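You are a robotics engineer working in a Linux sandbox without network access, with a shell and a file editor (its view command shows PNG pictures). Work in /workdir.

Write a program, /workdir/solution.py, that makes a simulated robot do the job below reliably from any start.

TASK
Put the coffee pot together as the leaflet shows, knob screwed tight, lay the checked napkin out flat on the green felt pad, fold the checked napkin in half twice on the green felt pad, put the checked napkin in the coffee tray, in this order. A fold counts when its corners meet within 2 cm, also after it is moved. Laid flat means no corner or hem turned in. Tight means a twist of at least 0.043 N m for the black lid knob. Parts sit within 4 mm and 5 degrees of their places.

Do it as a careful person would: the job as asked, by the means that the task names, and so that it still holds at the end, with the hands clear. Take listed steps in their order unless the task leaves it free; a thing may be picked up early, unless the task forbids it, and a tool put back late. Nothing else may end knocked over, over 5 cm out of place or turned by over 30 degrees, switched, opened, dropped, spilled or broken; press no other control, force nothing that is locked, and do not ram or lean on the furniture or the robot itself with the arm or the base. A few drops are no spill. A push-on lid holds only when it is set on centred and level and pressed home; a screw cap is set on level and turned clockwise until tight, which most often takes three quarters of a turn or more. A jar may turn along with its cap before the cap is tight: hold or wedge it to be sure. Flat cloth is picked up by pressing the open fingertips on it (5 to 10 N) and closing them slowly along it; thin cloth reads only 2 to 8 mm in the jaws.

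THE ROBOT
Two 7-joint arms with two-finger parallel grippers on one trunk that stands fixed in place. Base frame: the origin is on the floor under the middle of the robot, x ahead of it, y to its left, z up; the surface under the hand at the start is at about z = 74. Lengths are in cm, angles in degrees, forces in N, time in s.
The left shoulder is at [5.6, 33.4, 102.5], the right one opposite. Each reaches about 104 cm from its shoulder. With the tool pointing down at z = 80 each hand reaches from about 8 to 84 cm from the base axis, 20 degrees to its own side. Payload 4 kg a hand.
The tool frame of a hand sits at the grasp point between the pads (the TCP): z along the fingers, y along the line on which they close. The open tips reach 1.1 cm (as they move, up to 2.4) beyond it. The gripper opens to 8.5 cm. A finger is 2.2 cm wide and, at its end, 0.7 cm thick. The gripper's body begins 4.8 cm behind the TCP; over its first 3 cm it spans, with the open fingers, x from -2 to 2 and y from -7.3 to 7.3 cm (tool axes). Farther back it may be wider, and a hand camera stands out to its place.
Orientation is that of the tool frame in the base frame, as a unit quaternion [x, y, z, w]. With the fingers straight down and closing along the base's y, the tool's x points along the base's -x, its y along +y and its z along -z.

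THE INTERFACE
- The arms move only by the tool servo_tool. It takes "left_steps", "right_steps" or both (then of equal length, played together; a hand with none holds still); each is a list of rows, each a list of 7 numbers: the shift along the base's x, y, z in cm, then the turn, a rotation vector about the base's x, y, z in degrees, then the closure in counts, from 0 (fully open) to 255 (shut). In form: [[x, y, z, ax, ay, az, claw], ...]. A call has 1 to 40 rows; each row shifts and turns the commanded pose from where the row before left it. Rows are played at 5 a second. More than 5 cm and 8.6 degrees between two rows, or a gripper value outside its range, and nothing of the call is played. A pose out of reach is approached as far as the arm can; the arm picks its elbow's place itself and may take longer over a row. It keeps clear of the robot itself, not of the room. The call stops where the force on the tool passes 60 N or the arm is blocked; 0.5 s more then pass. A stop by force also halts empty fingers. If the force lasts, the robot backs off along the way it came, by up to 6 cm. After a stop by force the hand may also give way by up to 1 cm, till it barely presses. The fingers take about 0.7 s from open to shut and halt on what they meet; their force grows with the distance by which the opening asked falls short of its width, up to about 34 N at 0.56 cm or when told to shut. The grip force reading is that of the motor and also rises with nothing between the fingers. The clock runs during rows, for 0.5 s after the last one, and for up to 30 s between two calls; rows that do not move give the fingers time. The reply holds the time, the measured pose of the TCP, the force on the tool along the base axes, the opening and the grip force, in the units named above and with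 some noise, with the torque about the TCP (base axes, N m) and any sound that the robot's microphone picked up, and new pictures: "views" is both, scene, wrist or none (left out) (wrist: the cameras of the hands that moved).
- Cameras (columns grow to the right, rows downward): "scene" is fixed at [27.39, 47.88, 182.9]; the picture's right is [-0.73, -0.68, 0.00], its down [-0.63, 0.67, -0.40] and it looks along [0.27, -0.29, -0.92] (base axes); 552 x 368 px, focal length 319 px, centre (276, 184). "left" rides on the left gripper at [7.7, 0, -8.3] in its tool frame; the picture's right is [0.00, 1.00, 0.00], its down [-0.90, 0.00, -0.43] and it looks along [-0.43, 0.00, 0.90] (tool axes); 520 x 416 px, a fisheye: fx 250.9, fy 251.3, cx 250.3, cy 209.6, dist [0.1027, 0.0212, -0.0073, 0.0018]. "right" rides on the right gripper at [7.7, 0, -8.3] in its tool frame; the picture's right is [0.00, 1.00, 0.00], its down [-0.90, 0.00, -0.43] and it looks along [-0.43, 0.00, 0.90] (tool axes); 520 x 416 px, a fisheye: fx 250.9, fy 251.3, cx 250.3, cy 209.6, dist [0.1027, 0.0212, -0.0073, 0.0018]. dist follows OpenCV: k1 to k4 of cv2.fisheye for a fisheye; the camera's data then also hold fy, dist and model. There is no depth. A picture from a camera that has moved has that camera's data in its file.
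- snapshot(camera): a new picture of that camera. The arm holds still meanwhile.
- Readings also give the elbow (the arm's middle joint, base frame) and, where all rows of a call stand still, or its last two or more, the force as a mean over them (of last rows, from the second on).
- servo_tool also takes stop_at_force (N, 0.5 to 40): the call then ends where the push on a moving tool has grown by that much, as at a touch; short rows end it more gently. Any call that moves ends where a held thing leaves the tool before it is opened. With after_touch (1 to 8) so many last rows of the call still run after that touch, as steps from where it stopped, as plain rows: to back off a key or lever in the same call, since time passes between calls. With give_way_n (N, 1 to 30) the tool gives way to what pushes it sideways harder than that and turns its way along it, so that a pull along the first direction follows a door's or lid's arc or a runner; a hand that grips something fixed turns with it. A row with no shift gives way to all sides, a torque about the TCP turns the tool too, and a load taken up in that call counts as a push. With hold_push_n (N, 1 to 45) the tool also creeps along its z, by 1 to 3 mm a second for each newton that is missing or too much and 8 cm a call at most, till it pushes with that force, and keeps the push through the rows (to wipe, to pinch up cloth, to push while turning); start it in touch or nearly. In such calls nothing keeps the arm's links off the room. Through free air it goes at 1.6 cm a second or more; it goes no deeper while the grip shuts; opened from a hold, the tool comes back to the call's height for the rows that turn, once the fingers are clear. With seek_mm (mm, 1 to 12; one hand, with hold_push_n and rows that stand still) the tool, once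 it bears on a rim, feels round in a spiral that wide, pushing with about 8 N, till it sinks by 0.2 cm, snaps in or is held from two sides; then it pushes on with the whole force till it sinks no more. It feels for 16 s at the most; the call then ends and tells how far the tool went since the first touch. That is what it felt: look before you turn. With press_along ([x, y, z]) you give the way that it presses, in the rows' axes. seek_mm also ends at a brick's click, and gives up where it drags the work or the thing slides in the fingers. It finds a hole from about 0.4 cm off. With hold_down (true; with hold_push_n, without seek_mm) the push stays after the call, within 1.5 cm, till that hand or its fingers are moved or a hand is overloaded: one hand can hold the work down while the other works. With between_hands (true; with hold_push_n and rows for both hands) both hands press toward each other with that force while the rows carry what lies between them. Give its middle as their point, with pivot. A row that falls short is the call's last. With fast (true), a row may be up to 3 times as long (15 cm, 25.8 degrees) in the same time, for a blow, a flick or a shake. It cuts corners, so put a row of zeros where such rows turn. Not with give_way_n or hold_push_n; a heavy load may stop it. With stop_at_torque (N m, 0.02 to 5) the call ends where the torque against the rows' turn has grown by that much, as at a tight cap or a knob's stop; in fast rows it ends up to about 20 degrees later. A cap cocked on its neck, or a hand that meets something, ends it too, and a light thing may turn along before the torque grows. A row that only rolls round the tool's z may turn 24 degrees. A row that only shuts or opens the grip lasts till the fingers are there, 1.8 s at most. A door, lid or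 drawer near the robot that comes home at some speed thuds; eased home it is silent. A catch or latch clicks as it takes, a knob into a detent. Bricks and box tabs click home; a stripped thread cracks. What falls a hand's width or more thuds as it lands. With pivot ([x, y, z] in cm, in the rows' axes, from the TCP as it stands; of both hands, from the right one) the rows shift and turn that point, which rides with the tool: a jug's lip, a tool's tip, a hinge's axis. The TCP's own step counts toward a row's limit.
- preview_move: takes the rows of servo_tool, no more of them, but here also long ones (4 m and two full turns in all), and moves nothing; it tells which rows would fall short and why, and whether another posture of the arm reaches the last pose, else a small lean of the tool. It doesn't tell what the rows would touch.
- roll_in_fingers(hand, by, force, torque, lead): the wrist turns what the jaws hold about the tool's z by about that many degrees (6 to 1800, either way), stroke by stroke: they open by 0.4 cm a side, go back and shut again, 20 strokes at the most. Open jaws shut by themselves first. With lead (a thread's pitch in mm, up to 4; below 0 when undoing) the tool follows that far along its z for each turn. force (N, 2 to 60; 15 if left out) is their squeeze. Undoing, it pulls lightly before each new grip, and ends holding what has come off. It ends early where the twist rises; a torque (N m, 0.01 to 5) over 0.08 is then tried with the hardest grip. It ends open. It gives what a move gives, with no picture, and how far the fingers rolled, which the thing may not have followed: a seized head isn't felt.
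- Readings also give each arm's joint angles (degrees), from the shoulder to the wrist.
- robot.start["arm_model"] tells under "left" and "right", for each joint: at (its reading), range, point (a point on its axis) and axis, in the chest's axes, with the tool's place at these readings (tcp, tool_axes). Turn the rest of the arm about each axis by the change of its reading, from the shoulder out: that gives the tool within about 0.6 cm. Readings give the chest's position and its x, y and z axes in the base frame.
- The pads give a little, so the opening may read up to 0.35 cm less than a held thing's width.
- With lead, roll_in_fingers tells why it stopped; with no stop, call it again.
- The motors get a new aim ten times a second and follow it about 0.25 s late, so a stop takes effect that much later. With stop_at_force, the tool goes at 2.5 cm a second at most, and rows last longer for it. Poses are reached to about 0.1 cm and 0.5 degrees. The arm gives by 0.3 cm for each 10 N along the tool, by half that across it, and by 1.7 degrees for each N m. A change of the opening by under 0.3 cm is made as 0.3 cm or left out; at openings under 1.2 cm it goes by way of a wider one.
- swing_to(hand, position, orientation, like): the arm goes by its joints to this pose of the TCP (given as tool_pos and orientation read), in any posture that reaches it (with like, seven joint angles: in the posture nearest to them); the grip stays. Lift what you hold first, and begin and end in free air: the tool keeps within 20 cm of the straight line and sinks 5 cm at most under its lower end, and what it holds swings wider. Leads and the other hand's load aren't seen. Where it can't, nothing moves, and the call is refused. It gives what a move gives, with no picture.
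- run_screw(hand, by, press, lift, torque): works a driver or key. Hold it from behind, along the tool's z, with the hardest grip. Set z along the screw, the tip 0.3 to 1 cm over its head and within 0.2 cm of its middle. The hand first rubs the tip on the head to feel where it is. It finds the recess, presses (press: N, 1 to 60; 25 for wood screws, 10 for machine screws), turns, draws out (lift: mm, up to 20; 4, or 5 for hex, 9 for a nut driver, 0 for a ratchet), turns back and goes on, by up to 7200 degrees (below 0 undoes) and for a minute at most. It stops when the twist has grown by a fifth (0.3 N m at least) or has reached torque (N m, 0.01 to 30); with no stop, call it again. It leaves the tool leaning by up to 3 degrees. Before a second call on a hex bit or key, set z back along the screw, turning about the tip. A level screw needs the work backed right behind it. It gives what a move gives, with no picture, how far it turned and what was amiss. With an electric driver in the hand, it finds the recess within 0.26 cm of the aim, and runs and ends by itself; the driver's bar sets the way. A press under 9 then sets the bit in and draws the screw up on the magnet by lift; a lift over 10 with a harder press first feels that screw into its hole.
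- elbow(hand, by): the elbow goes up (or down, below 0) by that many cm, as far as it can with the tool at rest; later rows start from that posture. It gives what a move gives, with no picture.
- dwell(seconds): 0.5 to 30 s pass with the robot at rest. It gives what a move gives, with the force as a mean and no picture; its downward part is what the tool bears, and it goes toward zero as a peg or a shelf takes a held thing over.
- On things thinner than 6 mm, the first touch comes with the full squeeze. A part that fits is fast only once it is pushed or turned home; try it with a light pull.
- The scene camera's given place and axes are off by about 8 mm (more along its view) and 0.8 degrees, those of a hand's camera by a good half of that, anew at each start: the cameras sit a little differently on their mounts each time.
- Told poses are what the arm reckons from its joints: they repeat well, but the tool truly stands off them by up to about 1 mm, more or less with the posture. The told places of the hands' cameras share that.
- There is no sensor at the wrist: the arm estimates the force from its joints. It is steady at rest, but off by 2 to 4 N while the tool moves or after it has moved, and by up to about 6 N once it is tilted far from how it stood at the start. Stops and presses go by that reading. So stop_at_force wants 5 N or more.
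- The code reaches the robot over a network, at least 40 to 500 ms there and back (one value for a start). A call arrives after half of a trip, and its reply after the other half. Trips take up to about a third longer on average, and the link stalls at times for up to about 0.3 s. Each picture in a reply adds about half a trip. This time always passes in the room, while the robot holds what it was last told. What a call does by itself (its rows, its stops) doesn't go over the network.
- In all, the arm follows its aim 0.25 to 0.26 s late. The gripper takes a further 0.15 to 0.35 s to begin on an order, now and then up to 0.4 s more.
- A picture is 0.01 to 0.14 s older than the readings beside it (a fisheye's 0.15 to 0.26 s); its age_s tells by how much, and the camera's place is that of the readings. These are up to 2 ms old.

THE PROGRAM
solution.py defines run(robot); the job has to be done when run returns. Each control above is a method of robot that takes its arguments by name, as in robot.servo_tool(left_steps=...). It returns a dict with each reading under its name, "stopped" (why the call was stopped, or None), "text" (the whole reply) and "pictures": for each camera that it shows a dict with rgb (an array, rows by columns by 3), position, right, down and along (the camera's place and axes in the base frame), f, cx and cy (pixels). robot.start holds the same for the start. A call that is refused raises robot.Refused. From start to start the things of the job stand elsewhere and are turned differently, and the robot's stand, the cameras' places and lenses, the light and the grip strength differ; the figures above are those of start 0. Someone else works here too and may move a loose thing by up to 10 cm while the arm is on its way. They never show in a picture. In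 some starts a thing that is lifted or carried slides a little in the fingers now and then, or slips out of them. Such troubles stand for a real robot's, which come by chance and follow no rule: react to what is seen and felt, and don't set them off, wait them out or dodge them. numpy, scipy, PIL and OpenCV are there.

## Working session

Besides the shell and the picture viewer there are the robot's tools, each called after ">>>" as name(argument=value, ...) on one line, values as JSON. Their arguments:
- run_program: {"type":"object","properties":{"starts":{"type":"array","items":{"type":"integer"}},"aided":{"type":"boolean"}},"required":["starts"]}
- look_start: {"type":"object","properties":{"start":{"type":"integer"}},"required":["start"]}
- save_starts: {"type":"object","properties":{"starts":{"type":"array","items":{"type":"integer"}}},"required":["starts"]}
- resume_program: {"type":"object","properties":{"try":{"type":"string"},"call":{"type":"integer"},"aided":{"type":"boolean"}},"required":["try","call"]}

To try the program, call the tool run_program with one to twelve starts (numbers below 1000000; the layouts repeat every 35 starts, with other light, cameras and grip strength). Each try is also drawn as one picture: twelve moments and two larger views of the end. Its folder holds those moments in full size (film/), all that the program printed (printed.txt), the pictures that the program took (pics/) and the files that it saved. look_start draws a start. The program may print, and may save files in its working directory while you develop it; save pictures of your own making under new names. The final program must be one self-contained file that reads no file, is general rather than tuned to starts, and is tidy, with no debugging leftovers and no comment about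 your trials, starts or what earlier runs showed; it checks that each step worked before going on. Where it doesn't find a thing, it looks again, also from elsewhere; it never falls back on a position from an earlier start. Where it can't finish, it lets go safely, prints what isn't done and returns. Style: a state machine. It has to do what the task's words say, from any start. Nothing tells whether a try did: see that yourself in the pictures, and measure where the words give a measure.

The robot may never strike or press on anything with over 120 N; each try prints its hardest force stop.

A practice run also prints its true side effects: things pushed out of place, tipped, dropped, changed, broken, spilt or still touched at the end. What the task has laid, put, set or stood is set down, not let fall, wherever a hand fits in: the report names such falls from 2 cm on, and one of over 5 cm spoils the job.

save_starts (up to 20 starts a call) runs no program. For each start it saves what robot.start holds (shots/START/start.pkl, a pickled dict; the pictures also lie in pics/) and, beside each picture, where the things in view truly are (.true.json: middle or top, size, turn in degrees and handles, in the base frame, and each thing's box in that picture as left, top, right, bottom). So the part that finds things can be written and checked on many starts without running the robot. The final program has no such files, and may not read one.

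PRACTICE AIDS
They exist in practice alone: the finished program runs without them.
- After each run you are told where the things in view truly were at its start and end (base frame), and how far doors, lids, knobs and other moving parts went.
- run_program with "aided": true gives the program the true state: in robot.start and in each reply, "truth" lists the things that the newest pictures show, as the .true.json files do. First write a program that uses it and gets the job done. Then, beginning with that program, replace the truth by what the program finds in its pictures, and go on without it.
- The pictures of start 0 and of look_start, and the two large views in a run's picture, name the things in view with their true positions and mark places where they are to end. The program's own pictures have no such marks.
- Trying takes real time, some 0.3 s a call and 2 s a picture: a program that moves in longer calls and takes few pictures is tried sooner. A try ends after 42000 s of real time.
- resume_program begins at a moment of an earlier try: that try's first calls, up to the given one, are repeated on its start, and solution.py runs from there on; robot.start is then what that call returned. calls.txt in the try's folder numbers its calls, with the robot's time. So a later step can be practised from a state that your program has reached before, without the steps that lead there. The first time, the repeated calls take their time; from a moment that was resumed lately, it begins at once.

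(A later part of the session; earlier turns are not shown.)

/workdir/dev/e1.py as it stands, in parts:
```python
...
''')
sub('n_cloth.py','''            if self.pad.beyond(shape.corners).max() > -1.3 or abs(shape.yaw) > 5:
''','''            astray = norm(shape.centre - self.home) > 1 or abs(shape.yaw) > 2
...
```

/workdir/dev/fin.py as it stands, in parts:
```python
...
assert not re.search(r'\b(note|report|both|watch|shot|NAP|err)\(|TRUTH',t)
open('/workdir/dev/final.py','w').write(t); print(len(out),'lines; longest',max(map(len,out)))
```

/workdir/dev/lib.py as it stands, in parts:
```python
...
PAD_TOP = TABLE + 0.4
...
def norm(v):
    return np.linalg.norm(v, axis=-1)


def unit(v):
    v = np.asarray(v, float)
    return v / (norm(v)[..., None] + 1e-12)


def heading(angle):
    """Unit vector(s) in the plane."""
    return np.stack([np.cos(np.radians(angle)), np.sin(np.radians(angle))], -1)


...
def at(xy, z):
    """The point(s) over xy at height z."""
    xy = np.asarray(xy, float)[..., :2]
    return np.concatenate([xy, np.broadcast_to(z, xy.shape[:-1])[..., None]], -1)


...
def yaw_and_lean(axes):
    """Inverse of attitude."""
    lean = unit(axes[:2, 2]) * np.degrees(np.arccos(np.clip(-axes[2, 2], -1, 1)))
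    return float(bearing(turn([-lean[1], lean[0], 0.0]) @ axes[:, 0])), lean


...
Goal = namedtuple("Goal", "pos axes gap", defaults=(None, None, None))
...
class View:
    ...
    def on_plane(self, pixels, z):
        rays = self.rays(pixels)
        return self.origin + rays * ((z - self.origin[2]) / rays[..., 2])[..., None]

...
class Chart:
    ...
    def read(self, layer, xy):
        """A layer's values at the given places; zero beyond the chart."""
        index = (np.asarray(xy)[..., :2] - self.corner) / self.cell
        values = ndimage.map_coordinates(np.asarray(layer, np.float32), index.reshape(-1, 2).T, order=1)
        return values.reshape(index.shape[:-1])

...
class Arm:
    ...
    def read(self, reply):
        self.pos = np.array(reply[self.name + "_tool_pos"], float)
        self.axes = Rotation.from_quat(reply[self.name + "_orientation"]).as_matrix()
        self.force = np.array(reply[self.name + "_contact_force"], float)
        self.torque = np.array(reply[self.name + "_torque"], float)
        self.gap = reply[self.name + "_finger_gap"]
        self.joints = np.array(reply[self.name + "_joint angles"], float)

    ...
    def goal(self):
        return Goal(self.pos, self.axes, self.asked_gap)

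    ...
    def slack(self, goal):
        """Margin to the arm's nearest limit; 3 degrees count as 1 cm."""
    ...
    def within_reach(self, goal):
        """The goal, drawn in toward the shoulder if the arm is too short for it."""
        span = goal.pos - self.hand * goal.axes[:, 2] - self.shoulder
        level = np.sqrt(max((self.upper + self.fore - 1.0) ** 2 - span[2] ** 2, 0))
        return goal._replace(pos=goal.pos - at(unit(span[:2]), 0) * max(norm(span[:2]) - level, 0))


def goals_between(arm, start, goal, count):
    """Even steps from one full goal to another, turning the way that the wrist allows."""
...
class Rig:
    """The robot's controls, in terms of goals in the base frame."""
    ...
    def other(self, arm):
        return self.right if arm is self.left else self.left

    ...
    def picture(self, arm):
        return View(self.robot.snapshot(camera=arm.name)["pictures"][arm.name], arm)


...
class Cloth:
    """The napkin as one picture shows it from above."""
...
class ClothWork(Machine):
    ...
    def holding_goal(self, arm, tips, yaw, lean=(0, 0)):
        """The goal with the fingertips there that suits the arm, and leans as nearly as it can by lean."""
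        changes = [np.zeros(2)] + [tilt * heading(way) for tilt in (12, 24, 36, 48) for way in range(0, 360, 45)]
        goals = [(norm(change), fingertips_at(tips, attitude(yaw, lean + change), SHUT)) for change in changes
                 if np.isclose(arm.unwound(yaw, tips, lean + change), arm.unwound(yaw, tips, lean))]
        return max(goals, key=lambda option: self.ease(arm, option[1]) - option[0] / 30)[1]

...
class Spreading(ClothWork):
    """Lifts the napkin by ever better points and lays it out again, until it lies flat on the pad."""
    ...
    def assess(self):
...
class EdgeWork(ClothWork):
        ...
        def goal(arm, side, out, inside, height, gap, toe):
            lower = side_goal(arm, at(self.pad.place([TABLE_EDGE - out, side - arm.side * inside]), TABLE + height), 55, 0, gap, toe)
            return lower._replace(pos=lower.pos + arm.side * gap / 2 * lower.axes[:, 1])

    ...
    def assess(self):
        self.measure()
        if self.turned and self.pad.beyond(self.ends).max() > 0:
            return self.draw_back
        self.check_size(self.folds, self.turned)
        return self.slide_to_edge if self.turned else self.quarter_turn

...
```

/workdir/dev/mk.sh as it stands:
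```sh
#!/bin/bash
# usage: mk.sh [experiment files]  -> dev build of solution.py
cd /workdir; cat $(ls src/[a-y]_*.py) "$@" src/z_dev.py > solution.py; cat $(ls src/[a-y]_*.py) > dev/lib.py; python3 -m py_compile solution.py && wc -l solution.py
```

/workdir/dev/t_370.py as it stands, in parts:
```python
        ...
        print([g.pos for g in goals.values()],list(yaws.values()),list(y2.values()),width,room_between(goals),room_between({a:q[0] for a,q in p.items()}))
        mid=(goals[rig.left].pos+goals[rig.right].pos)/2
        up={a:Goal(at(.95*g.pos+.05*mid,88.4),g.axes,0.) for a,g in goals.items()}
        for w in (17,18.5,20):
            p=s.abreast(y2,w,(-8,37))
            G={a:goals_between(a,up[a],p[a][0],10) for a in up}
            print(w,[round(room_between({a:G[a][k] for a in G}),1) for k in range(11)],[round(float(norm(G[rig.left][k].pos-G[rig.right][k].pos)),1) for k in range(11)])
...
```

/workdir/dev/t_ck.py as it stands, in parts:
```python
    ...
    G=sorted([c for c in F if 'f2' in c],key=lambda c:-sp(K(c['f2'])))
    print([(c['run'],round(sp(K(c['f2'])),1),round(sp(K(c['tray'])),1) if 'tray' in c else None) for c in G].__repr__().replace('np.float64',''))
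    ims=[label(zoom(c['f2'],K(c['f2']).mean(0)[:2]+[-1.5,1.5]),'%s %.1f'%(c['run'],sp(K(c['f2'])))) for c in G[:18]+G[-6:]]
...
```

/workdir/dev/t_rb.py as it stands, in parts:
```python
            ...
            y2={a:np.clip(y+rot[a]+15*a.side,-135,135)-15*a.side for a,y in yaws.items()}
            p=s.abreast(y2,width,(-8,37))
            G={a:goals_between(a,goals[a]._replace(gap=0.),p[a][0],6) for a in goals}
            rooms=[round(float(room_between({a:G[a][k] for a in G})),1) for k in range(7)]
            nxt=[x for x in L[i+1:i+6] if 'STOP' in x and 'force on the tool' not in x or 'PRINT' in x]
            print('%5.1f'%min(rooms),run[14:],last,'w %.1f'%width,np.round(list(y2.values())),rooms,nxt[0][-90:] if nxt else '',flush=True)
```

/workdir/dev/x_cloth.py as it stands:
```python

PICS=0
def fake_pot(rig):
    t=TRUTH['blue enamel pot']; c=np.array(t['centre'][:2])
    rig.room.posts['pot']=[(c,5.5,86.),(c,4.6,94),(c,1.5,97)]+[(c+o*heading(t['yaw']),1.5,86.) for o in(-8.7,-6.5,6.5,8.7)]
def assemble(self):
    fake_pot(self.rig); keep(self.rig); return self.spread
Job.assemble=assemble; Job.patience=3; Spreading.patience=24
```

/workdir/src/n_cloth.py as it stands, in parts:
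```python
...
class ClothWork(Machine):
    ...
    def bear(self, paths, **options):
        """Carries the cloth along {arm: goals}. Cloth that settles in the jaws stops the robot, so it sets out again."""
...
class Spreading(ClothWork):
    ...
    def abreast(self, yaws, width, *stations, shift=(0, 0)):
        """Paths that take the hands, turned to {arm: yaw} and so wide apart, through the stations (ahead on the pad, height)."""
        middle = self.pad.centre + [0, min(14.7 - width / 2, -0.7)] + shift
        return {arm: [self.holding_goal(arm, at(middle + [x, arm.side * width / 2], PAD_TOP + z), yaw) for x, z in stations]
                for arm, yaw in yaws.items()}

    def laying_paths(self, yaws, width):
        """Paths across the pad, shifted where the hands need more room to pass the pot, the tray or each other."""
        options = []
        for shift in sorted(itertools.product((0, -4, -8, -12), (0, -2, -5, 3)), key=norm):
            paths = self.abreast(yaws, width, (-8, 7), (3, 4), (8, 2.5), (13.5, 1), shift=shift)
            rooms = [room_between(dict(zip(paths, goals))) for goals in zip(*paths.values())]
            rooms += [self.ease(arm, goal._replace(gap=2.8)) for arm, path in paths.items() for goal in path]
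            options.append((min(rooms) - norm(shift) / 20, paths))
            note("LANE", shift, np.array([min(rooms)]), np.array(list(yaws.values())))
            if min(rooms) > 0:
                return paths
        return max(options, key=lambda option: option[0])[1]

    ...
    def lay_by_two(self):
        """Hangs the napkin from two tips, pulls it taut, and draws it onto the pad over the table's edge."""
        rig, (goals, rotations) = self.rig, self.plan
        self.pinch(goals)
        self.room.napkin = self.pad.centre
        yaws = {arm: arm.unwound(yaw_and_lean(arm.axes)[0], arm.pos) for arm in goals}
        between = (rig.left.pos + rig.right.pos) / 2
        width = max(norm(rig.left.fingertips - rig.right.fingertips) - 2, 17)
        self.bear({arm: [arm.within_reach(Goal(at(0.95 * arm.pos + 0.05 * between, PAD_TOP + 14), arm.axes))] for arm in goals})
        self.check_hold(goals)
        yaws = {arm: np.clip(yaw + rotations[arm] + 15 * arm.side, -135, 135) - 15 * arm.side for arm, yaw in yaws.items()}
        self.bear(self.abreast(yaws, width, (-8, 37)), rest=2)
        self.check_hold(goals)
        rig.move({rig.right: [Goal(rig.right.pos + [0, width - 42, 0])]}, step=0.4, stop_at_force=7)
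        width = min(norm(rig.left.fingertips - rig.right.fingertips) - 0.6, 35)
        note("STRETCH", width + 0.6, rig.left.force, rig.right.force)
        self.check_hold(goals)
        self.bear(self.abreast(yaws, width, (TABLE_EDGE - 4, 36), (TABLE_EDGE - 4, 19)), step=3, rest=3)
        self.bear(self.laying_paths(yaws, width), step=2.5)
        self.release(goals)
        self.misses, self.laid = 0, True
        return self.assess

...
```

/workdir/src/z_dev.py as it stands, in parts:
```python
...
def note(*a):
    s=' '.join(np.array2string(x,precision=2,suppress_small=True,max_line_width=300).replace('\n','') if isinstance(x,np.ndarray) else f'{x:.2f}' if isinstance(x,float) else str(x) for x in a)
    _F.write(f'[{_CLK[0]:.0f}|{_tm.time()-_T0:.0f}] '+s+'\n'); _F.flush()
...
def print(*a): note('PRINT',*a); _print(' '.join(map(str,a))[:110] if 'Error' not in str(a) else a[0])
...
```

```bash
cd /workdir && python3 - <<'E'
import sys; sys.path.insert(0,'/workdir/dev'); from ed import *
sub('n_cloth.py','''through the stations (ahead on the pad, height)."""
        middle = self.pad.centre + [0, min(14.7 - width / 2, -0.7)] + shift
''','''through the stations (ahead on the pad, height).

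        Hands that are close turn their cameras less toward each other.
        """
        middle = self.pad.centre + [0, min(14.7 - width / 2, -0.7)] + shift
        inward = np.interp(width, [17, 22, 23], [25, 55, 180])
        yaws = {arm: arm.side * max(arm.side * yaw, -inward) for arm, yaw in yaws.items()}
''','''    def laying_paths(self''','''    def hanging_paths(self, yaws, width):
        """Paths up over the pad, on which the hands go round each other rather than cut across."""
        paths = self.abreast(yaws, width, (-8, 37))
        halfway = {arm: goals_between(arm, arm.goal, goal, 2)[1] for arm, (goal,) in paths.items()}
        apart = halfway[self.rig.left].pos - halfway[self.rig.right].pos
        bulge = unit(apart) * max(min(width, 22) - norm(apart), 0) / 2
        return {arm: [arm.within_reach(goal._replace(pos=goal.pos + arm.side * bulge))] + paths[arm] for arm, goal in halfway.items()}

    def laying_paths(self''','''        self.bear(self.abreast(yaws, width, (-8, 37)), rest=2)
''','''        self.bear(self.hanging_paths(yaws, width), rest=2)
''')
E
dev/mk.sh dev/x_cloth.py; cd dev; python3 - <<'E'
s=open('t_rb.py').read()
s=s.replace("""            p=s.abreast(y2,width,(-8,37))
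            G={a:goals_between(a,goals[a]._replace(gap=0.),p[a][0],6) for a in goals}
""","""            mid=(goals[rig.left].pos+goals[rig.right].pos)/2
            for a,g in goals.items(): a.pos,a.axes,a.asked_gap=a.within_reach(Goal(at(.95*g.pos+.05*mid,88.4),g.axes,0.))
            p=s.hanging_paths(y2,width)
            G={a:goals_between(a,a.goal,p[a][0],3)+goals_between(a,*p[a],3)[1:] for a in goals}
""").replace("rooms,nxt","rooms,'slack %.1f'%min(a.slack(g) for a in G for g in G[a]),nxt")
open('t_rb.py','w').write(s)
E
(python3 t_rb.py x 105 106 > /tmp/a.txt &  python3 t_rb.py x 107 127 > /tmp/b.txt; wait); cat /tmp/a.txt /tmp/b.txt | wc -l; sort -n /tmp/a.txt /tmp/b.txt | head -14 | cut -c1-130;  grep -o "slack [-0-9.]*" /tmp/a.txt /tmp/b.txt -h | sort -k2 -n | head -4
```

```text
2340 solution.py
69
 -2.2 127_start358 46 w 19.8 [-55.  56.] [1.0, -1.6, -1.8, -2.2, -1.9, -2.2, 0.0] slack 4.0 
 -2.1 105_start180 13 w 20.8 [-59.  55.] [-0.1, -1.2, -1.6, -1.7, -2.1, -1.7, -0.1] slack 2.1 
 -2.1 106_start194 72 w 19.5 [-55.  60.] [1.3, -1.4, -1.5, -1.8, -1.9, -2.1, 0.0] slack 2.7 
 -1.9 106_start216 46 w 17.7 [-55.  53.] [0.7, -0.7, -1.1, -1.5, -1.8, -1.9, -0.3] slack 3.9 
 -1.9 107_start249 14 w 21.1 [-57.  58.] [2.7, 0.0, -1.3, -1.3, -1.9, -1.7, -0.1] slack 5.0 
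 -1.8 106_start217 45 w 19.9 [-58.  57.] [1.6, -1.7, -1.8, -1.4, -1.2, -0.2, 1.4] slack 5.7 
 -1.8 107_start250 15 w 19.8 [-54.  69.] [2.9, 0.4, -0.3, -0.8, -1.3, -1.8, 0.0] slack 2.0 
 -1.7 105_start191 34 w 18.1 [-60.  60.] [1.3, -0.8, -1.6, -1.7, -1.3, -1.7, -0.2] slack 4.0 
 -1.7 107_start262 13 w 17.0 [-54.  61.] [1.2, -0.4, -1.3, -1.4, -1.3, -1.7, -0.2] slack 3.7 
 -1.7 127_start354 70 w 17.6 [-57.  55.] [2.0, -0.7, -0.7, -0.9, -1.5, -1.7, -0.3] slack 4.7  15 (right hand): the held thing left
 -1.6 105_start183 18 w 20.1 [-52.  57.] [2.4, 0.4, -0.0, -0.7, -1.3, -1.6, -0.0] slack 4.0 
 -1.6 127_start356 48 w 19.1 [-51.  66.] [0.8, -0.5, -1.1, -1.2, -1.1, -1.6, -0.1] slack 4.1 
 -1.4 106_start193 74 w 20.2 [-72.  88.] [1.6, 1.6, 1.4, -0.1, -1.4, 0.1, 1.4] slack 5.9 
 -1.3 127_start357 53 w 19.5 [-54.  52.] [0.2, -0.8, -0.7, -1.2, -1.3, -0.4, 1.6] slack 1.4 
slack 0.5
slack 0.5
slack 0.5
slack 0.5
```

```bash
cd /workdir && for a in "107_start262 13" "106_start216 46" "105_start191 34" "127_start358 46" "127_start354 70" "106_start193 72"; do set -- $a; grep -A16 " pic $2 right" runs/$1/log.txt | grep -A4 pinched | sed 's/ T-\?[0-9.]*//g; s/STOP stopped in/STOP/' | cut -c1-260; echo; done
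```

```text
[130|212] pinched [0.17, 0.2] variant 0
[131|219]    #48 servo_tool  |l [45.51, 2.88, 88.44] F[0.5, 0.0, 0.5] g0.17 q[6, 37, -39, 98, 18, 44, 52] E31 |r [52.45, -13.2, 88.45] F[0.2, -0.4, -3.4] g0.2 q[-5, 42, -45, 90, 32, 59, 118] E-36  
[135|240]    #49 servo_tool  |l [50.16, 13.18, 113.77] F[1.0, -0.6, -2.2] g0.17 q[9, 26, -27, 58, 12, 98, 22] E31 |r [50.08, -3.85, 113.76] F[-1.4, -0.7, -0.7] g0.2 q[24, 33, -22, 46, 12, 102, 21] E-24  
[142|270]    #50 servo_tool {'stop_at_force': 7} |r [50.03, -15.68, 113.77] F[-2.9, 4.1, -1.8] g0.2 q[9, 24, -22, 61, 8, 96, 34] E-31 STOP row 32 (right hand): the force on the tool changed by as much as was asked; the stopped in row 32 (right hand): the force
[142|270] STRETCH 28.35 [ 1.6 -3.4 -1.6] [-2.9  4.1 -1.8]

[493|888] pinched [0.2, 0.24] variant 0
[495|895]    #210 servo_tool  |l [56.95, 2.26, 88.43] F[1.8, 2.9, -0.4] g0.2 q[11, 46, -27, 74, 9, 58, 72] E28 |r [66.67, -14.04, 88.52] F[1.9, 1.9, -0.1] g0.2 q[1, 57, -41, 55, 33, 76, 124] E-33  
[498|911]    #211 servo_tool  |l [49.97, 13.16, 113.79] F[1.7, 0.8, -0.3] g0.2 q[17, 24, -14, 59, 6, 97, 28] E29 |r [49.98, -4.06, 113.61] F[1.8, 1.1, -0.2] g0.2 q[24, 33, -21, 47, 12, 102, 12] E-24  
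[501|922]    #212 servo_tool {'stop_at_force': 7} |r [49.9, -7.12, 113.63] F[1.9, 4.8, 0.0] g0.2 q[20, 30, -21, 52, 11, 100, 15] E-26 STOP row 11 (right hand): the force on the tool changed by as much as was asked; the stopped in row 11 (right hand): the force
[501|922] STRETCH 19.78 [ 0.4 -1.5 -1. ] [1.9 4.8 0. ]

[661|1382] pinched [0.16, 0.16] variant 0
[663|1387]    #219 servo_tool  |l [50.4, 10.05, 88.41] F[-0.4, -0.2, -0.2] g0.16 q[14, 36, -22, 92, 17, 54, 58] E28 |r [56.87, -8.38, 88.43] F[-0.3, 1.3, -0.2] g0.16 q[4, 48, -41, 76, 30, 66, 116] E-32  
[667|1403]    #220 servo_tool  |l [49.91, 13.79, 113.76] F[0.1, 1.0, -0.5] g0.16 q[15, 24, -15, 60, 6, 97, 31] E29 |r [49.93, -4.68, 113.77] F[-0.2, 0.9, -1.6] g0.16 q[24, 32, -20, 48, 11, 102, 24] E-25  
[672|1428]    #221 servo_tool {'stop_at_force': 7} |r [49.88, -13.07, 113.72] F[1.0, 4.6, 0.6] g0.16 q[13, 25, -20, 59, 8, 97, 32] E-30 STOP row 24 (right hand): the force on the tool changed by as much as was asked; the stopped in row 24 (right hand): the for
[672|1428] STRETCH 26.29 [ 1.4 -3.1 -0.6] [1.  4.6 0.6]

[480|740] pinched [0.21, 0.15] variant 0
[481|745]    #210 servo_tool  |l [47.64, -0.97, 88.26] F[0.9, -2.6, 1.6] g0.21 q[22, 42, -31, 84, 24, 59, 61] E23 |r [51.95, -21.35, 88.39] F[-0.3, 1.1, -1.2] g0.15 q[-14, 39, -43, 96, 29, 56, 110] E-40  
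[485|758]    #211 servo_tool  |l [49.77, 4.23, 113.89] F[-0.1, 1.0, 1.6] g0.21 q[26, 32, -17, 47, 9, 102, 13] E24 |r [49.91, -15.39, 113.79] F[0.2, 0.6, -1.1] g0.15 q[8, 25, -25, 60, 10, 97, 26] E-31  
[487|764]    #212 servo_tool {'stop_at_force': 7} |r [49.85, -16.97, 113.79] F[-0.2, 2.9, 0.1] g0.15 q[5, 24, -25, 62, 9, 96, 29] E-32 STOP row 7 (right hand): the force on the tool changed by as much as was asked; the  stopped in row 7 (right hand): the force
[487|764] STRETCH 20.73 [-0.1 -1.9  1.9] [-0.2  2.9  0.1]

[1141|1933] pinched [0.2, 1.04] variant 0
[1142|1937]    #434 servo_tool  |l [44.04, 9.49, 88.42] F[0.5, 0.8, -3.8] g0.2 q[10, 32, -32, 102, 22, 50, 73] E30 |r [48.8, -8.97, 88.46] F[0.2, -1.5, -2.6] g1.04 q[-9, 52, -61, 86, 34, 68, 94] E-39  
[1146|1946]    #435 servo_tool  |l [50.05, 8.27, 113.64] F[-0.9, -0.8, -2.5] g0.16 q[20, 29, -18, 53, 9, 99, 23] E27 |r [50.0, -9.12, 113.81] F[-0.8, -1.9, -1.3] g0.23 q[10, 31, -38, 54, 19, 100, 13] E-30  
[1149|1954]    #436 servo_tool {'stop_at_force': 7} |r [50.05, -14.82, 113.77] F[-0.9, -1.7, -1.8] g0.0 q[2, 27, -38, 60, 16, 98, 19] E-33 STOP row 15 (right hand): the held thing left the tool; the commanded pose is now th stopped in row 15 (right hand): the 
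[1149|1954] STRETCH 23.12 [-0.9  0.  -3.4] [-0.9 -1.7 -1.8]

[948|1843] pinched [0.2, 0.37] variant 0
[949|1848]    #381 servo_tool  |l [55.23, 4.48, 88.35] F[1.4, -1.3, -0.4] g0.2 q[20, 37, -13, 89, 8, 44, 20] E25 |r [72.38, 0.99, 88.4] F[-3.8, 1.6, 1.3] g0.27 q[21, 70, -14, 19, 3, 85, 40] E-19  
[954|1876]    #382 servo_tool  |l [49.62, 22.91, 113.85] F[-0.5, -6.0, -0.2] g0.2 q[3, 19, -14, 67, 4, 94, 42] E33 |r [49.32, 6.36, 114.13] F[-0.6, 4.8, -1.5] g0.24 q[55, 34, 22, 44, -5, 95, -136] E-14  
[956|1888]    #383 servo_tool {'stop_at_force': 7} |r [49.14, 4.71, 114.29] F[-0.4, 5.6, 0.9] g0.24 q[55, 31, 22, 49, -5, 92, -135] E-15 STOP row 7 (right hand): the force on the tool changed by as much as was asked; the  stopped in row 7 (right hand): the for
[956|1888] STRETCH 17.58 [-1.3 -5.5 -1.6] [-0.4  5.6  0.9]
```

```bash
cd /workdir && cat > dev/x_370.py <<E

OLD=True
if OLD:
    def _abreast(self, yaws, width, *stations, shift=(0, 0)):
        middle = self.pad.centre + [0, min(14.7 - width / 2, -0.7)] + shift
        return {arm: [self.holding_goal(arm, at(middle + [x, arm.side * width / 2], PAD_TOP + z), yaw) for x, z in stations] for arm, yaw in yaws.items()}
    Spreading.abreast=_abreast
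    Spreading.hanging_paths=lambda s,y,w:s.abreast(y,w,(-8,37))
def run(robot):
    rig=Rig(robot); r=rig.room
$(sed 's/^/    /' /tmp/su.txt)
    c=np.array([63.5,30.4]); r.posts['pot']=[(c,5.5,86.),(c,4.6,94),(c,1.5,97)]+[(c+o*heading(3),1.5,86.) for o in(-8.7,-6.5,6.5,8.7)]
    s=Spreading(rig); v=rig.picture(rig.right); s.look_at_cloth=lambda:Cloth(v,v.on_plane(v.middle+[0,-60],74.4)[:2],r)
    hp=s.hanging_paths
    def h(y,w): note('HANG',list(y.values()),w,[yaw_and_lean(a.axes) for a in rig.arms]); return hp(y,w)
    s.hanging_paths=h
    try: s.assess()()
    except Trouble as t:
        print(t); note([yaw_and_lean(a.axes) for a in rig.arms]); robot.snapshot(camera='scene'); rig.picture(rig.left); rig.picture(rig.right)
E
dev/mk.sh dev/x_370.py
```

```text
2352 solution.py
```

>>> resume_program(try="134_start370", call=441, aided=true)

```text
start 370: the program ran to its end; ended at 1120 s after 12 calls; force stops 0; side effects: checked napkin is still touched; picture: runs/136_start370/film.png
truly, at the start (base frame, cm): blue enamel pot middle [63.5, 30.4, 80.0], turned 3.0 degrees; filter chamber middle [57.9, 43.6, 78.0], turned -90.0 degrees; coffee tamper middle [59.8, 60.3, 76.7], turned -141.0 degrees; water sieve middle [45.0, 54.4, 74.9], turned 87.0 degrees; enamel lid middle [44.7, 37.3, 75.5], turned -110.0 degrees; black lid knob middle [74.1, 46.8, 75.1], turned -126.0 degrees; checked napkin middle [46.4, -27.7, 75.9], its own corners [[38.3, -18.0, 74.1], [36.8, -27.0, 74.9], [46.1, -29.3, 78.3], [48.5, -21.7, 74.1]], 21% lying open; green felt pad top [58.0, 5.3, 74.4], turned -90.0 degrees; coffee tray top [77.4, -32.1, 74.5], turned -113.0 degrees
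truly, at the end (base frame, cm): blue enamel pot middle [63.5, 30.4, 80.0], turned 3.0 degrees; filter chamber middle [63.7, 30.3, 88.6], turned -109.0 degrees; water sieve middle [63.8, 30.4, 91.9], turned -7.0 degrees; enamel lid middle [63.8, 30.3, 93.5], turned 50.0 degrees; black lid knob middle [63.8, 30.3, 95.7], turned 100.0 degrees; checked napkin middle [50.8, 5.6, 99.0], its own corners [[60.6, 11.8, 87.6], [44.3, -5.7, 84.5], [46.6, -4.4, 111.5], [53.3, 12.4, 112.0]], 15% lying open; green felt pad top [58.0, 5.3, 74.4], turned -90.0 degrees; coffee tray top [77.4, -32.1, 74.5], turned -113.0 degrees
the move fell short
```

```bash
cd /workdir && sed 's/ T-\?[0-9.]*//g; s/np.float64//g' runs/136_start370/log.txt | cut -c1-300; ls runs/136_start370/pics | tail
```

```text
[0|2058]    #1 pic 0 right run<run<<module><_run_code
[0|2058] CLOTH area 429.01 open 0.42 [39.55 63.54 19.16 17.84] [ 7.82 22.91  2.54  0.4 ] 8.85 [[54.7, 20.6, 76.6], [54.8, 1.0, 74.5], [57.4, -19.4, 74.1], [48.6, -2.6, 77.5]]
[0|2059] plan -32.74rue
[0|2059] PAIR Falseip(place=array([ 57.06306838, -19.07671781]), inward=76.97121735349731, likeness=0.44561219215393066, stripes=0)ip(place=array([47.61306838, -4.37671781]), inward=50.55645110297866, likeness=0.20607733726501465, stripes=0)
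[1103|2063]    #2 servo_tool  |r [57.92, -17.72, 82.46] F[-1.9, -1.0, 0.7] g4.59 q[-4, 56, -35, 70, 22, 71, 138] E-36  
[1106|2066]    #3 servo_tool  |l [48.24, -2.87, 82.78] F[1.0, 1.3, 0.6] g4.64 q[37, 40, -8, 95, 15, 35, -14] E17  
[1108|2068]    #4 servo_tool  |l [48.21, -2.9, 76.9] F[0.3, 0.6, 2.5] g4.64 q[38, 46, -6, 97, 16, 26, -16] E15 |r [57.83, -17.7, 76.47] F[-1.6, -1.3, 4.6] g4.59 q[-4, 61, -34, 72, 23, 64, 138] E-36  
[1111|2081]    #5 servo_tool {'hold_push_n': 7} |l [48.44, -2.92, 77.14] F[1.8, 2.0, 8.1] g1.32 q[38, 45, -5, 97, 16, 26, -16] E15 |r [57.88, -17.9, 76.63] F[-2.2, -3.6, 7.4] g1.4 q[-4, 60, -34, 73, 24, 64, 137] E-36  
[1112|2084]    #6 servo_tool {'hold_push_n': 7} |l [48.43, -2.91, 77.18] F[1.2, 0.9, 1.8] g1.32 q[39, 45, -5, 97, 16, 26, -16] E15 |r [57.85, -17.9, 76.63] F[-2.3, -0.3, 1.7] g1.35 q[-4, 60, -34, 73, 24, 64, 137] E-36 STOP stopped in row 1 (left hand): the held thing left the tool; the commanded pos
[1113|2091]    #7 servo_tool  |l [48.21, -2.93, 79.72] F[1.1, 2.0, -0.5] g1.0 q[38, 42, -6, 97, 16, 29, -16] E16 |r [57.89, -17.7, 79.42] F[-2.0, 0.1, 1.5] g0.19 q[-4, 58, -34, 72, 23, 67, 137] E-36  
[1113|2091] pinched [1.0, 0.19] variant 0
[1115|2097]    #8 servo_tool  |l [48.49, -3.27, 88.39] F[1.4, 1.3, -0.3] g1.0 q[36, 35, -9, 92, 13, 42, -13] E19 |r [57.61, -17.35, 88.33] F[-1.4, -0.2, 1.5] g0.19 q[-4, 51, -37, 68, 20, 77, 138] E-36  
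[1115|2097] HANG [(-107.91031734321362), (53.986438155328045)] 17 [(-39.53264140936388, array([11.56095522, -5.86300963])), (166.72166442743563, array([-10.64998663,   4.82262457]))]
[1119|2114]    #9 servo_tool  |l [53.18, 12.85, 112.66] F[48.5, 3.5, 17.2] g1.0 q[8, 34, -27, 49, 8, 102, 71] E30 |r [46.59, -4.06, 113.74] F[-47.7, -1.1, -16.0] g0.19 q[32, 26, -13, 56, 11, 97, 22] E-24  
[1119|2114] PRINT the move fell short
[1119|2114] [(-99.99219631082674, array([-5.13373936, -4.75713432])), (63.40285933901145, array([ 3.54252977, -3.33600172]))]
[1119|2116]    #11 pic 1 left run<run<<module><_run_code
[1119|2118]    #12 pic 2 right run<run<<module><_run_code
[1119|2118] end
497_right.json
497_right.png
507_scene.json
507_scene.png
508_left.json
508_left.png
509_right.json
509_right.png
```

```bash
cd /workdir && cat dev/x_370.py && grep -n "def abreast" -A40 src/n_cloth.py && grep -n "def hanging_paths" -A32 src/n_cloth.py
```

```text
OLD=True
if OLD:
    def _abreast(self, yaws, width, *stations, shift=(0, 0)):
        middle = self.pad.centre + [0, min(14.7 - width / 2, -0.7)] + shift
        return {arm: [self.holding_goal(arm, at(middle + [x, arm.side * width / 2], PAD_TOP + z), yaw) for x, z in stations] for arm, yaw in yaws.items()}
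    Spreading.abreast=_abreast
    Spreading.hanging_paths=lambda s,y,w:s.abreast(y,w,(-8,37))
def run(robot):
    rig=Rig(robot); r=rig.room
    r.pad=Rectangle(np.array([58.0, 5.18]),0.13,np.array([38.89, 38.43])); r.tray=Rectangle(np.array([77.2, -32.02]),66.00,np.array([22.5, 21.0])); r.napkin=r.pad.centre
    rig.left.mount=np.array([-0.421, -0.085, 0.211, -0.166, 0.414, -0.32]); rig.right.mount=np.array([0.125, -0.295, 0.234, 0.016, 0.442, 0.003])
    c=np.array([63.5,30.4]); r.posts['pot']=[(c,5.5,86.),(c,4.6,94),(c,1.5,97)]+[(c+o*heading(3),1.5,86.) for o in(-8.7,-6.5,6.5,8.7)]
    s=Spreading(rig); v=rig.picture(rig.right); s.look_at_cloth=lambda:Cloth(v,v.on_plane(v.middle+[0,-60],74.4)[:2],r)
    hp=s.hanging_paths
    def h(y,w): note('HANG',list(y.values()),w,[yaw_and_lean(a.axes) for a in rig.arms]); return hp(y,w)
    s.hanging_paths=h
    try: s.assess()()
    except Trouble as t:
        print(t); note([yaw_and_lean(a.axes) for a in rig.arms]); robot.snapshot(camera='scene'); rig.picture(rig.left); rig.picture(rig.right)
207:    def abreast(self, yaws, width, *stations, shift=(0, 0)):
208-        """Paths that take the hands, turned to {arm: yaw} and so wide apart, through the stations (ahead on the pad, height).
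209-
210-        Hands that are close turn their cameras less toward each other.
211-        """
212-        middle = self.pad.centre + [0, min(14.7 - width / 2, -0.7)] + shift
213-        inward = np.interp(width, [17, 22, 23], [25, 55, 180])
214-        yaws = {arm: arm.side * max(arm.side * yaw, -inward) for arm, yaw in yaws.items()}
215-        return {arm: [self.holding_goal(arm, at(middle + [x, arm.side * width / 2], PAD_TOP + z), yaw) for x, z in stations]
216-                for arm, yaw in yaws.items()}
217-
218-    def hanging_paths(self, yaws, width):
219-        """Paths up over the pad, on which the hands go round each other rather than cut across."""
220-        paths = self.abreast(yaws, width, (-8, 37))
221-        halfway = {arm: goals_between(arm, arm.goal, goal, 2)[1] for arm, (goal,) in paths.items()}
222-        apart = halfway[self.rig.left].pos - halfway[self.rig.right].pos
223-        bulge = unit(apart) * max(min(width, 22) - norm(apart), 0) / 2
224-        return {arm: [arm.within_reach(goal._replace(pos=goal.pos + arm.side * bulge))] + paths[arm] for arm, goal in halfway.items()}
225-
226-    def laying_paths(self, yaws, width):
227-        """Paths across the pad, shifted where the hands need more room to pass the pot, the tray or each other."""
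228-        options = []
229-        for shift in sorted(itertools.product((0, -4, -8, -12), (0, -2, -5, 3)), key=norm):
230-            paths = self.abreast(yaws, width, (-8, 7), (3, 4), (8, 2.5), (13.5, 1), shift=shift)
231-            rooms = [room_between(dict(zip(paths, goals))) for goals in zip(*paths.values())]
232-            rooms += [self.ease(arm, goal._replace(gap=2.8)) for arm, path in paths.items() for goal in path]
233-            options.append((min(rooms) - norm(shift) / 20, paths))
234-            note("LANE", shift, np.array([min(rooms)]), np.array(list(yaws.values())))
235-            if min(rooms) > 0:
236-                return paths
237-        return max(options, key=lambda option: option[0])[1]
238-
239-    def stroking_paths(self, arm, corner, centre):
240-        """Paths on which the arm strokes a corner out toward its tip, while the other hand holds the napkin down."""
241-        holder, inward = self.rig.other(arm), unit(centre - corner)
242-        end = self.holding_goal(arm, at(corner - 1.5 * inward, PAD_TOP), wrap(bearing(inward) + 90, 180))
243-        press = self.holding_goal(holder, at(centre + 14 * inward, PAD_TOP - 0.2), 0, (0, -12 * holder.side))
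244-        stations = (8.5, 1.5), (8.5, 0.35), (4.5, 0.35), (1.5, 0.25), (0, 0.25), (0, 3)
245-        return {arm: [end._replace(pos=end.pos + at(inside * inward, height)) for inside, height in stations],
246-                holder: [press._replace(pos=press.pos + height * UP) for _, height in stations]}
247-
218:    def hanging_paths(self, yaws, width):
219-        """Paths up over the pad, on which the hands go round each other rather than cut across."""
220-        paths = self.abreast(yaws, width, (-8, 37))
221-        halfway = {arm: goals_between(arm, arm.goal, goal, 2)[1] for arm, (goal,) in paths.items()}
222-        apart = halfway[self.rig.left].pos - halfway[self.rig.right].pos
223-        bulge = unit(apart) * max(min(width, 22) - norm(apart), 0) / 2
224-        return {arm: [arm.within_reach(goal._replace(pos=goal.pos + arm.side * bulge))] + paths[arm] for arm, goal in halfway.items()}
225-
226-    def laying_paths(self, yaws, width):
227-        """Paths across the pad, shifted where the hands need more room to pass the pot, the tray or each other."""
228-        options = []
229-        for shift in sorted(itertools.product((0, -4, -8, -12), (0, -2, -5, 3)), key=norm):
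230-            paths = self.abreast(yaws, width, (-8, 7), (3, 4), (8, 2.5), (13.5, 1), shift=shift)
231-            rooms = [room_between(dict(zip(paths, goals))) for goals in zip(*paths.values())]
232-            rooms += [self.ease(arm, goal._replace(gap=2.8)) for arm, path in paths.items() for goal in path]
233-            options.append((min(rooms) - norm(shift) / 20, paths))
234-            note("LANE", shift, np.array([min(rooms)]), np.array(list(yaws.values())))
235-            if min(rooms) > 0:
236-                return paths
237-        return max(options, key=lambda option: option[0])[1]
238-
239-    def stroking_paths(self, arm, corner, centre):
240-        """Paths on which the arm strokes a corner out toward its tip, while the other hand holds the napkin down."""
241-        holder, inward = self.rig.other(arm), unit(centre - corner)
242-        end = self.holding_goal(arm, at(corner - 1.5 * inward, PAD_TOP), wrap(bearing(inward) + 90, 180))
243-        press = self.holding_goal(holder, at(centre + 14 * inward, PAD_TOP - 0.2), 0, (0, -12 * holder.side))
244-        stations = (8.5, 1.5), (8.5, 0.35), (4.5, 0.35), (1.5, 0.25), (0, 0.25), (0, 3)
245-        return {arm: [end._replace(pos=end.pos + at(inside * inward, height)) for inside, height in stations],
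246-                holder: [press._replace(pos=press.pos + height * UP) for _, height in stations]}
247-
248-    def slide(self, *poses):
249-        self.shove(poses, {arm: [0, 10 * arm.side] for arm in self.rig.arms})
250-
```

```bash
cd /workdir && diff -r dev/src_bak15 src; ls runs | tail -20
```

```text
diff -r dev/src_bak15/n_cloth.py src/n_cloth.py
208c208,211
<         """Paths that take the hands, turned to {arm: yaw} and so wide apart, through the stations (ahead on the pad, height)."""
---
>         """Paths that take the hands, turned to {arm: yaw} and so wide apart, through the stations (ahead on the pad, height).
> 
>         Hands that are close turn their cameras less toward each other.
>         """
209a213,214
>         inward = np.interp(width, [17, 22, 23], [25, 55, 180])
>         yaws = {arm: arm.side * max(arm.side * yaw, -inward) for arm, yaw in yaws.items()}
212a218,225
>     def hanging_paths(self, yaws, width):
>         """Paths up over the pad, on which the hands go round each other rather than cut across."""
>         paths = self.abreast(yaws, width, (-8, 37))
>         halfway = {arm: goals_between(arm, arm.goal, goal, 2)[1] for arm, (goal,) in paths.items()}
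>         apart = halfway[self.rig.left].pos - halfway[self.rig.right].pos
>         bulge = unit(apart) * max(min(width, 22) - norm(apart), 0) / 2
>         return {arm: [arm.within_reach(goal._replace(pos=goal.pos + arm.side * bulge))] + paths[arm] for arm, goal in halfway.items()}
> 
305c318
<         self.bear(self.abreast(yaws, width, (-8, 37)), rest=2)
---
>         self.bear(self.hanging_paths(yaws, width), rest=2)
diff -r dev/src_bak15/o_fold.py src/o_fold.py
34c34
<         self.cloth = self.shape = self.ends = None
---
>         self.cloth = self.shape = self.ends = self.thickness = None
63a64,68
>     def check_layers(self):
>         """A corner that drops from the jaws may end hidden, but they then read a layer less on the way."""
>         if self.thickness < (0, 0.18, 0.25)[self.folds] - self.leeway / 20:
>             raise Spoilt("a corner has slipped from the jaws")
> 
191a197
>         self.thickness = rig.right.gap
208a215
>         self.check_layers()
290a298
>         self.thickness = arm.gap
310a319
>         self.check_layers()
128_start359
129_start359
130_start359
131_start359
132_start359
133_start359
134_start32
134_start33
134_start34
134_start362
134_start363
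134_start364
134_start365
134_start366
134_start367
134_start368
134_start369
134_start370
135_start364
136_start370
```

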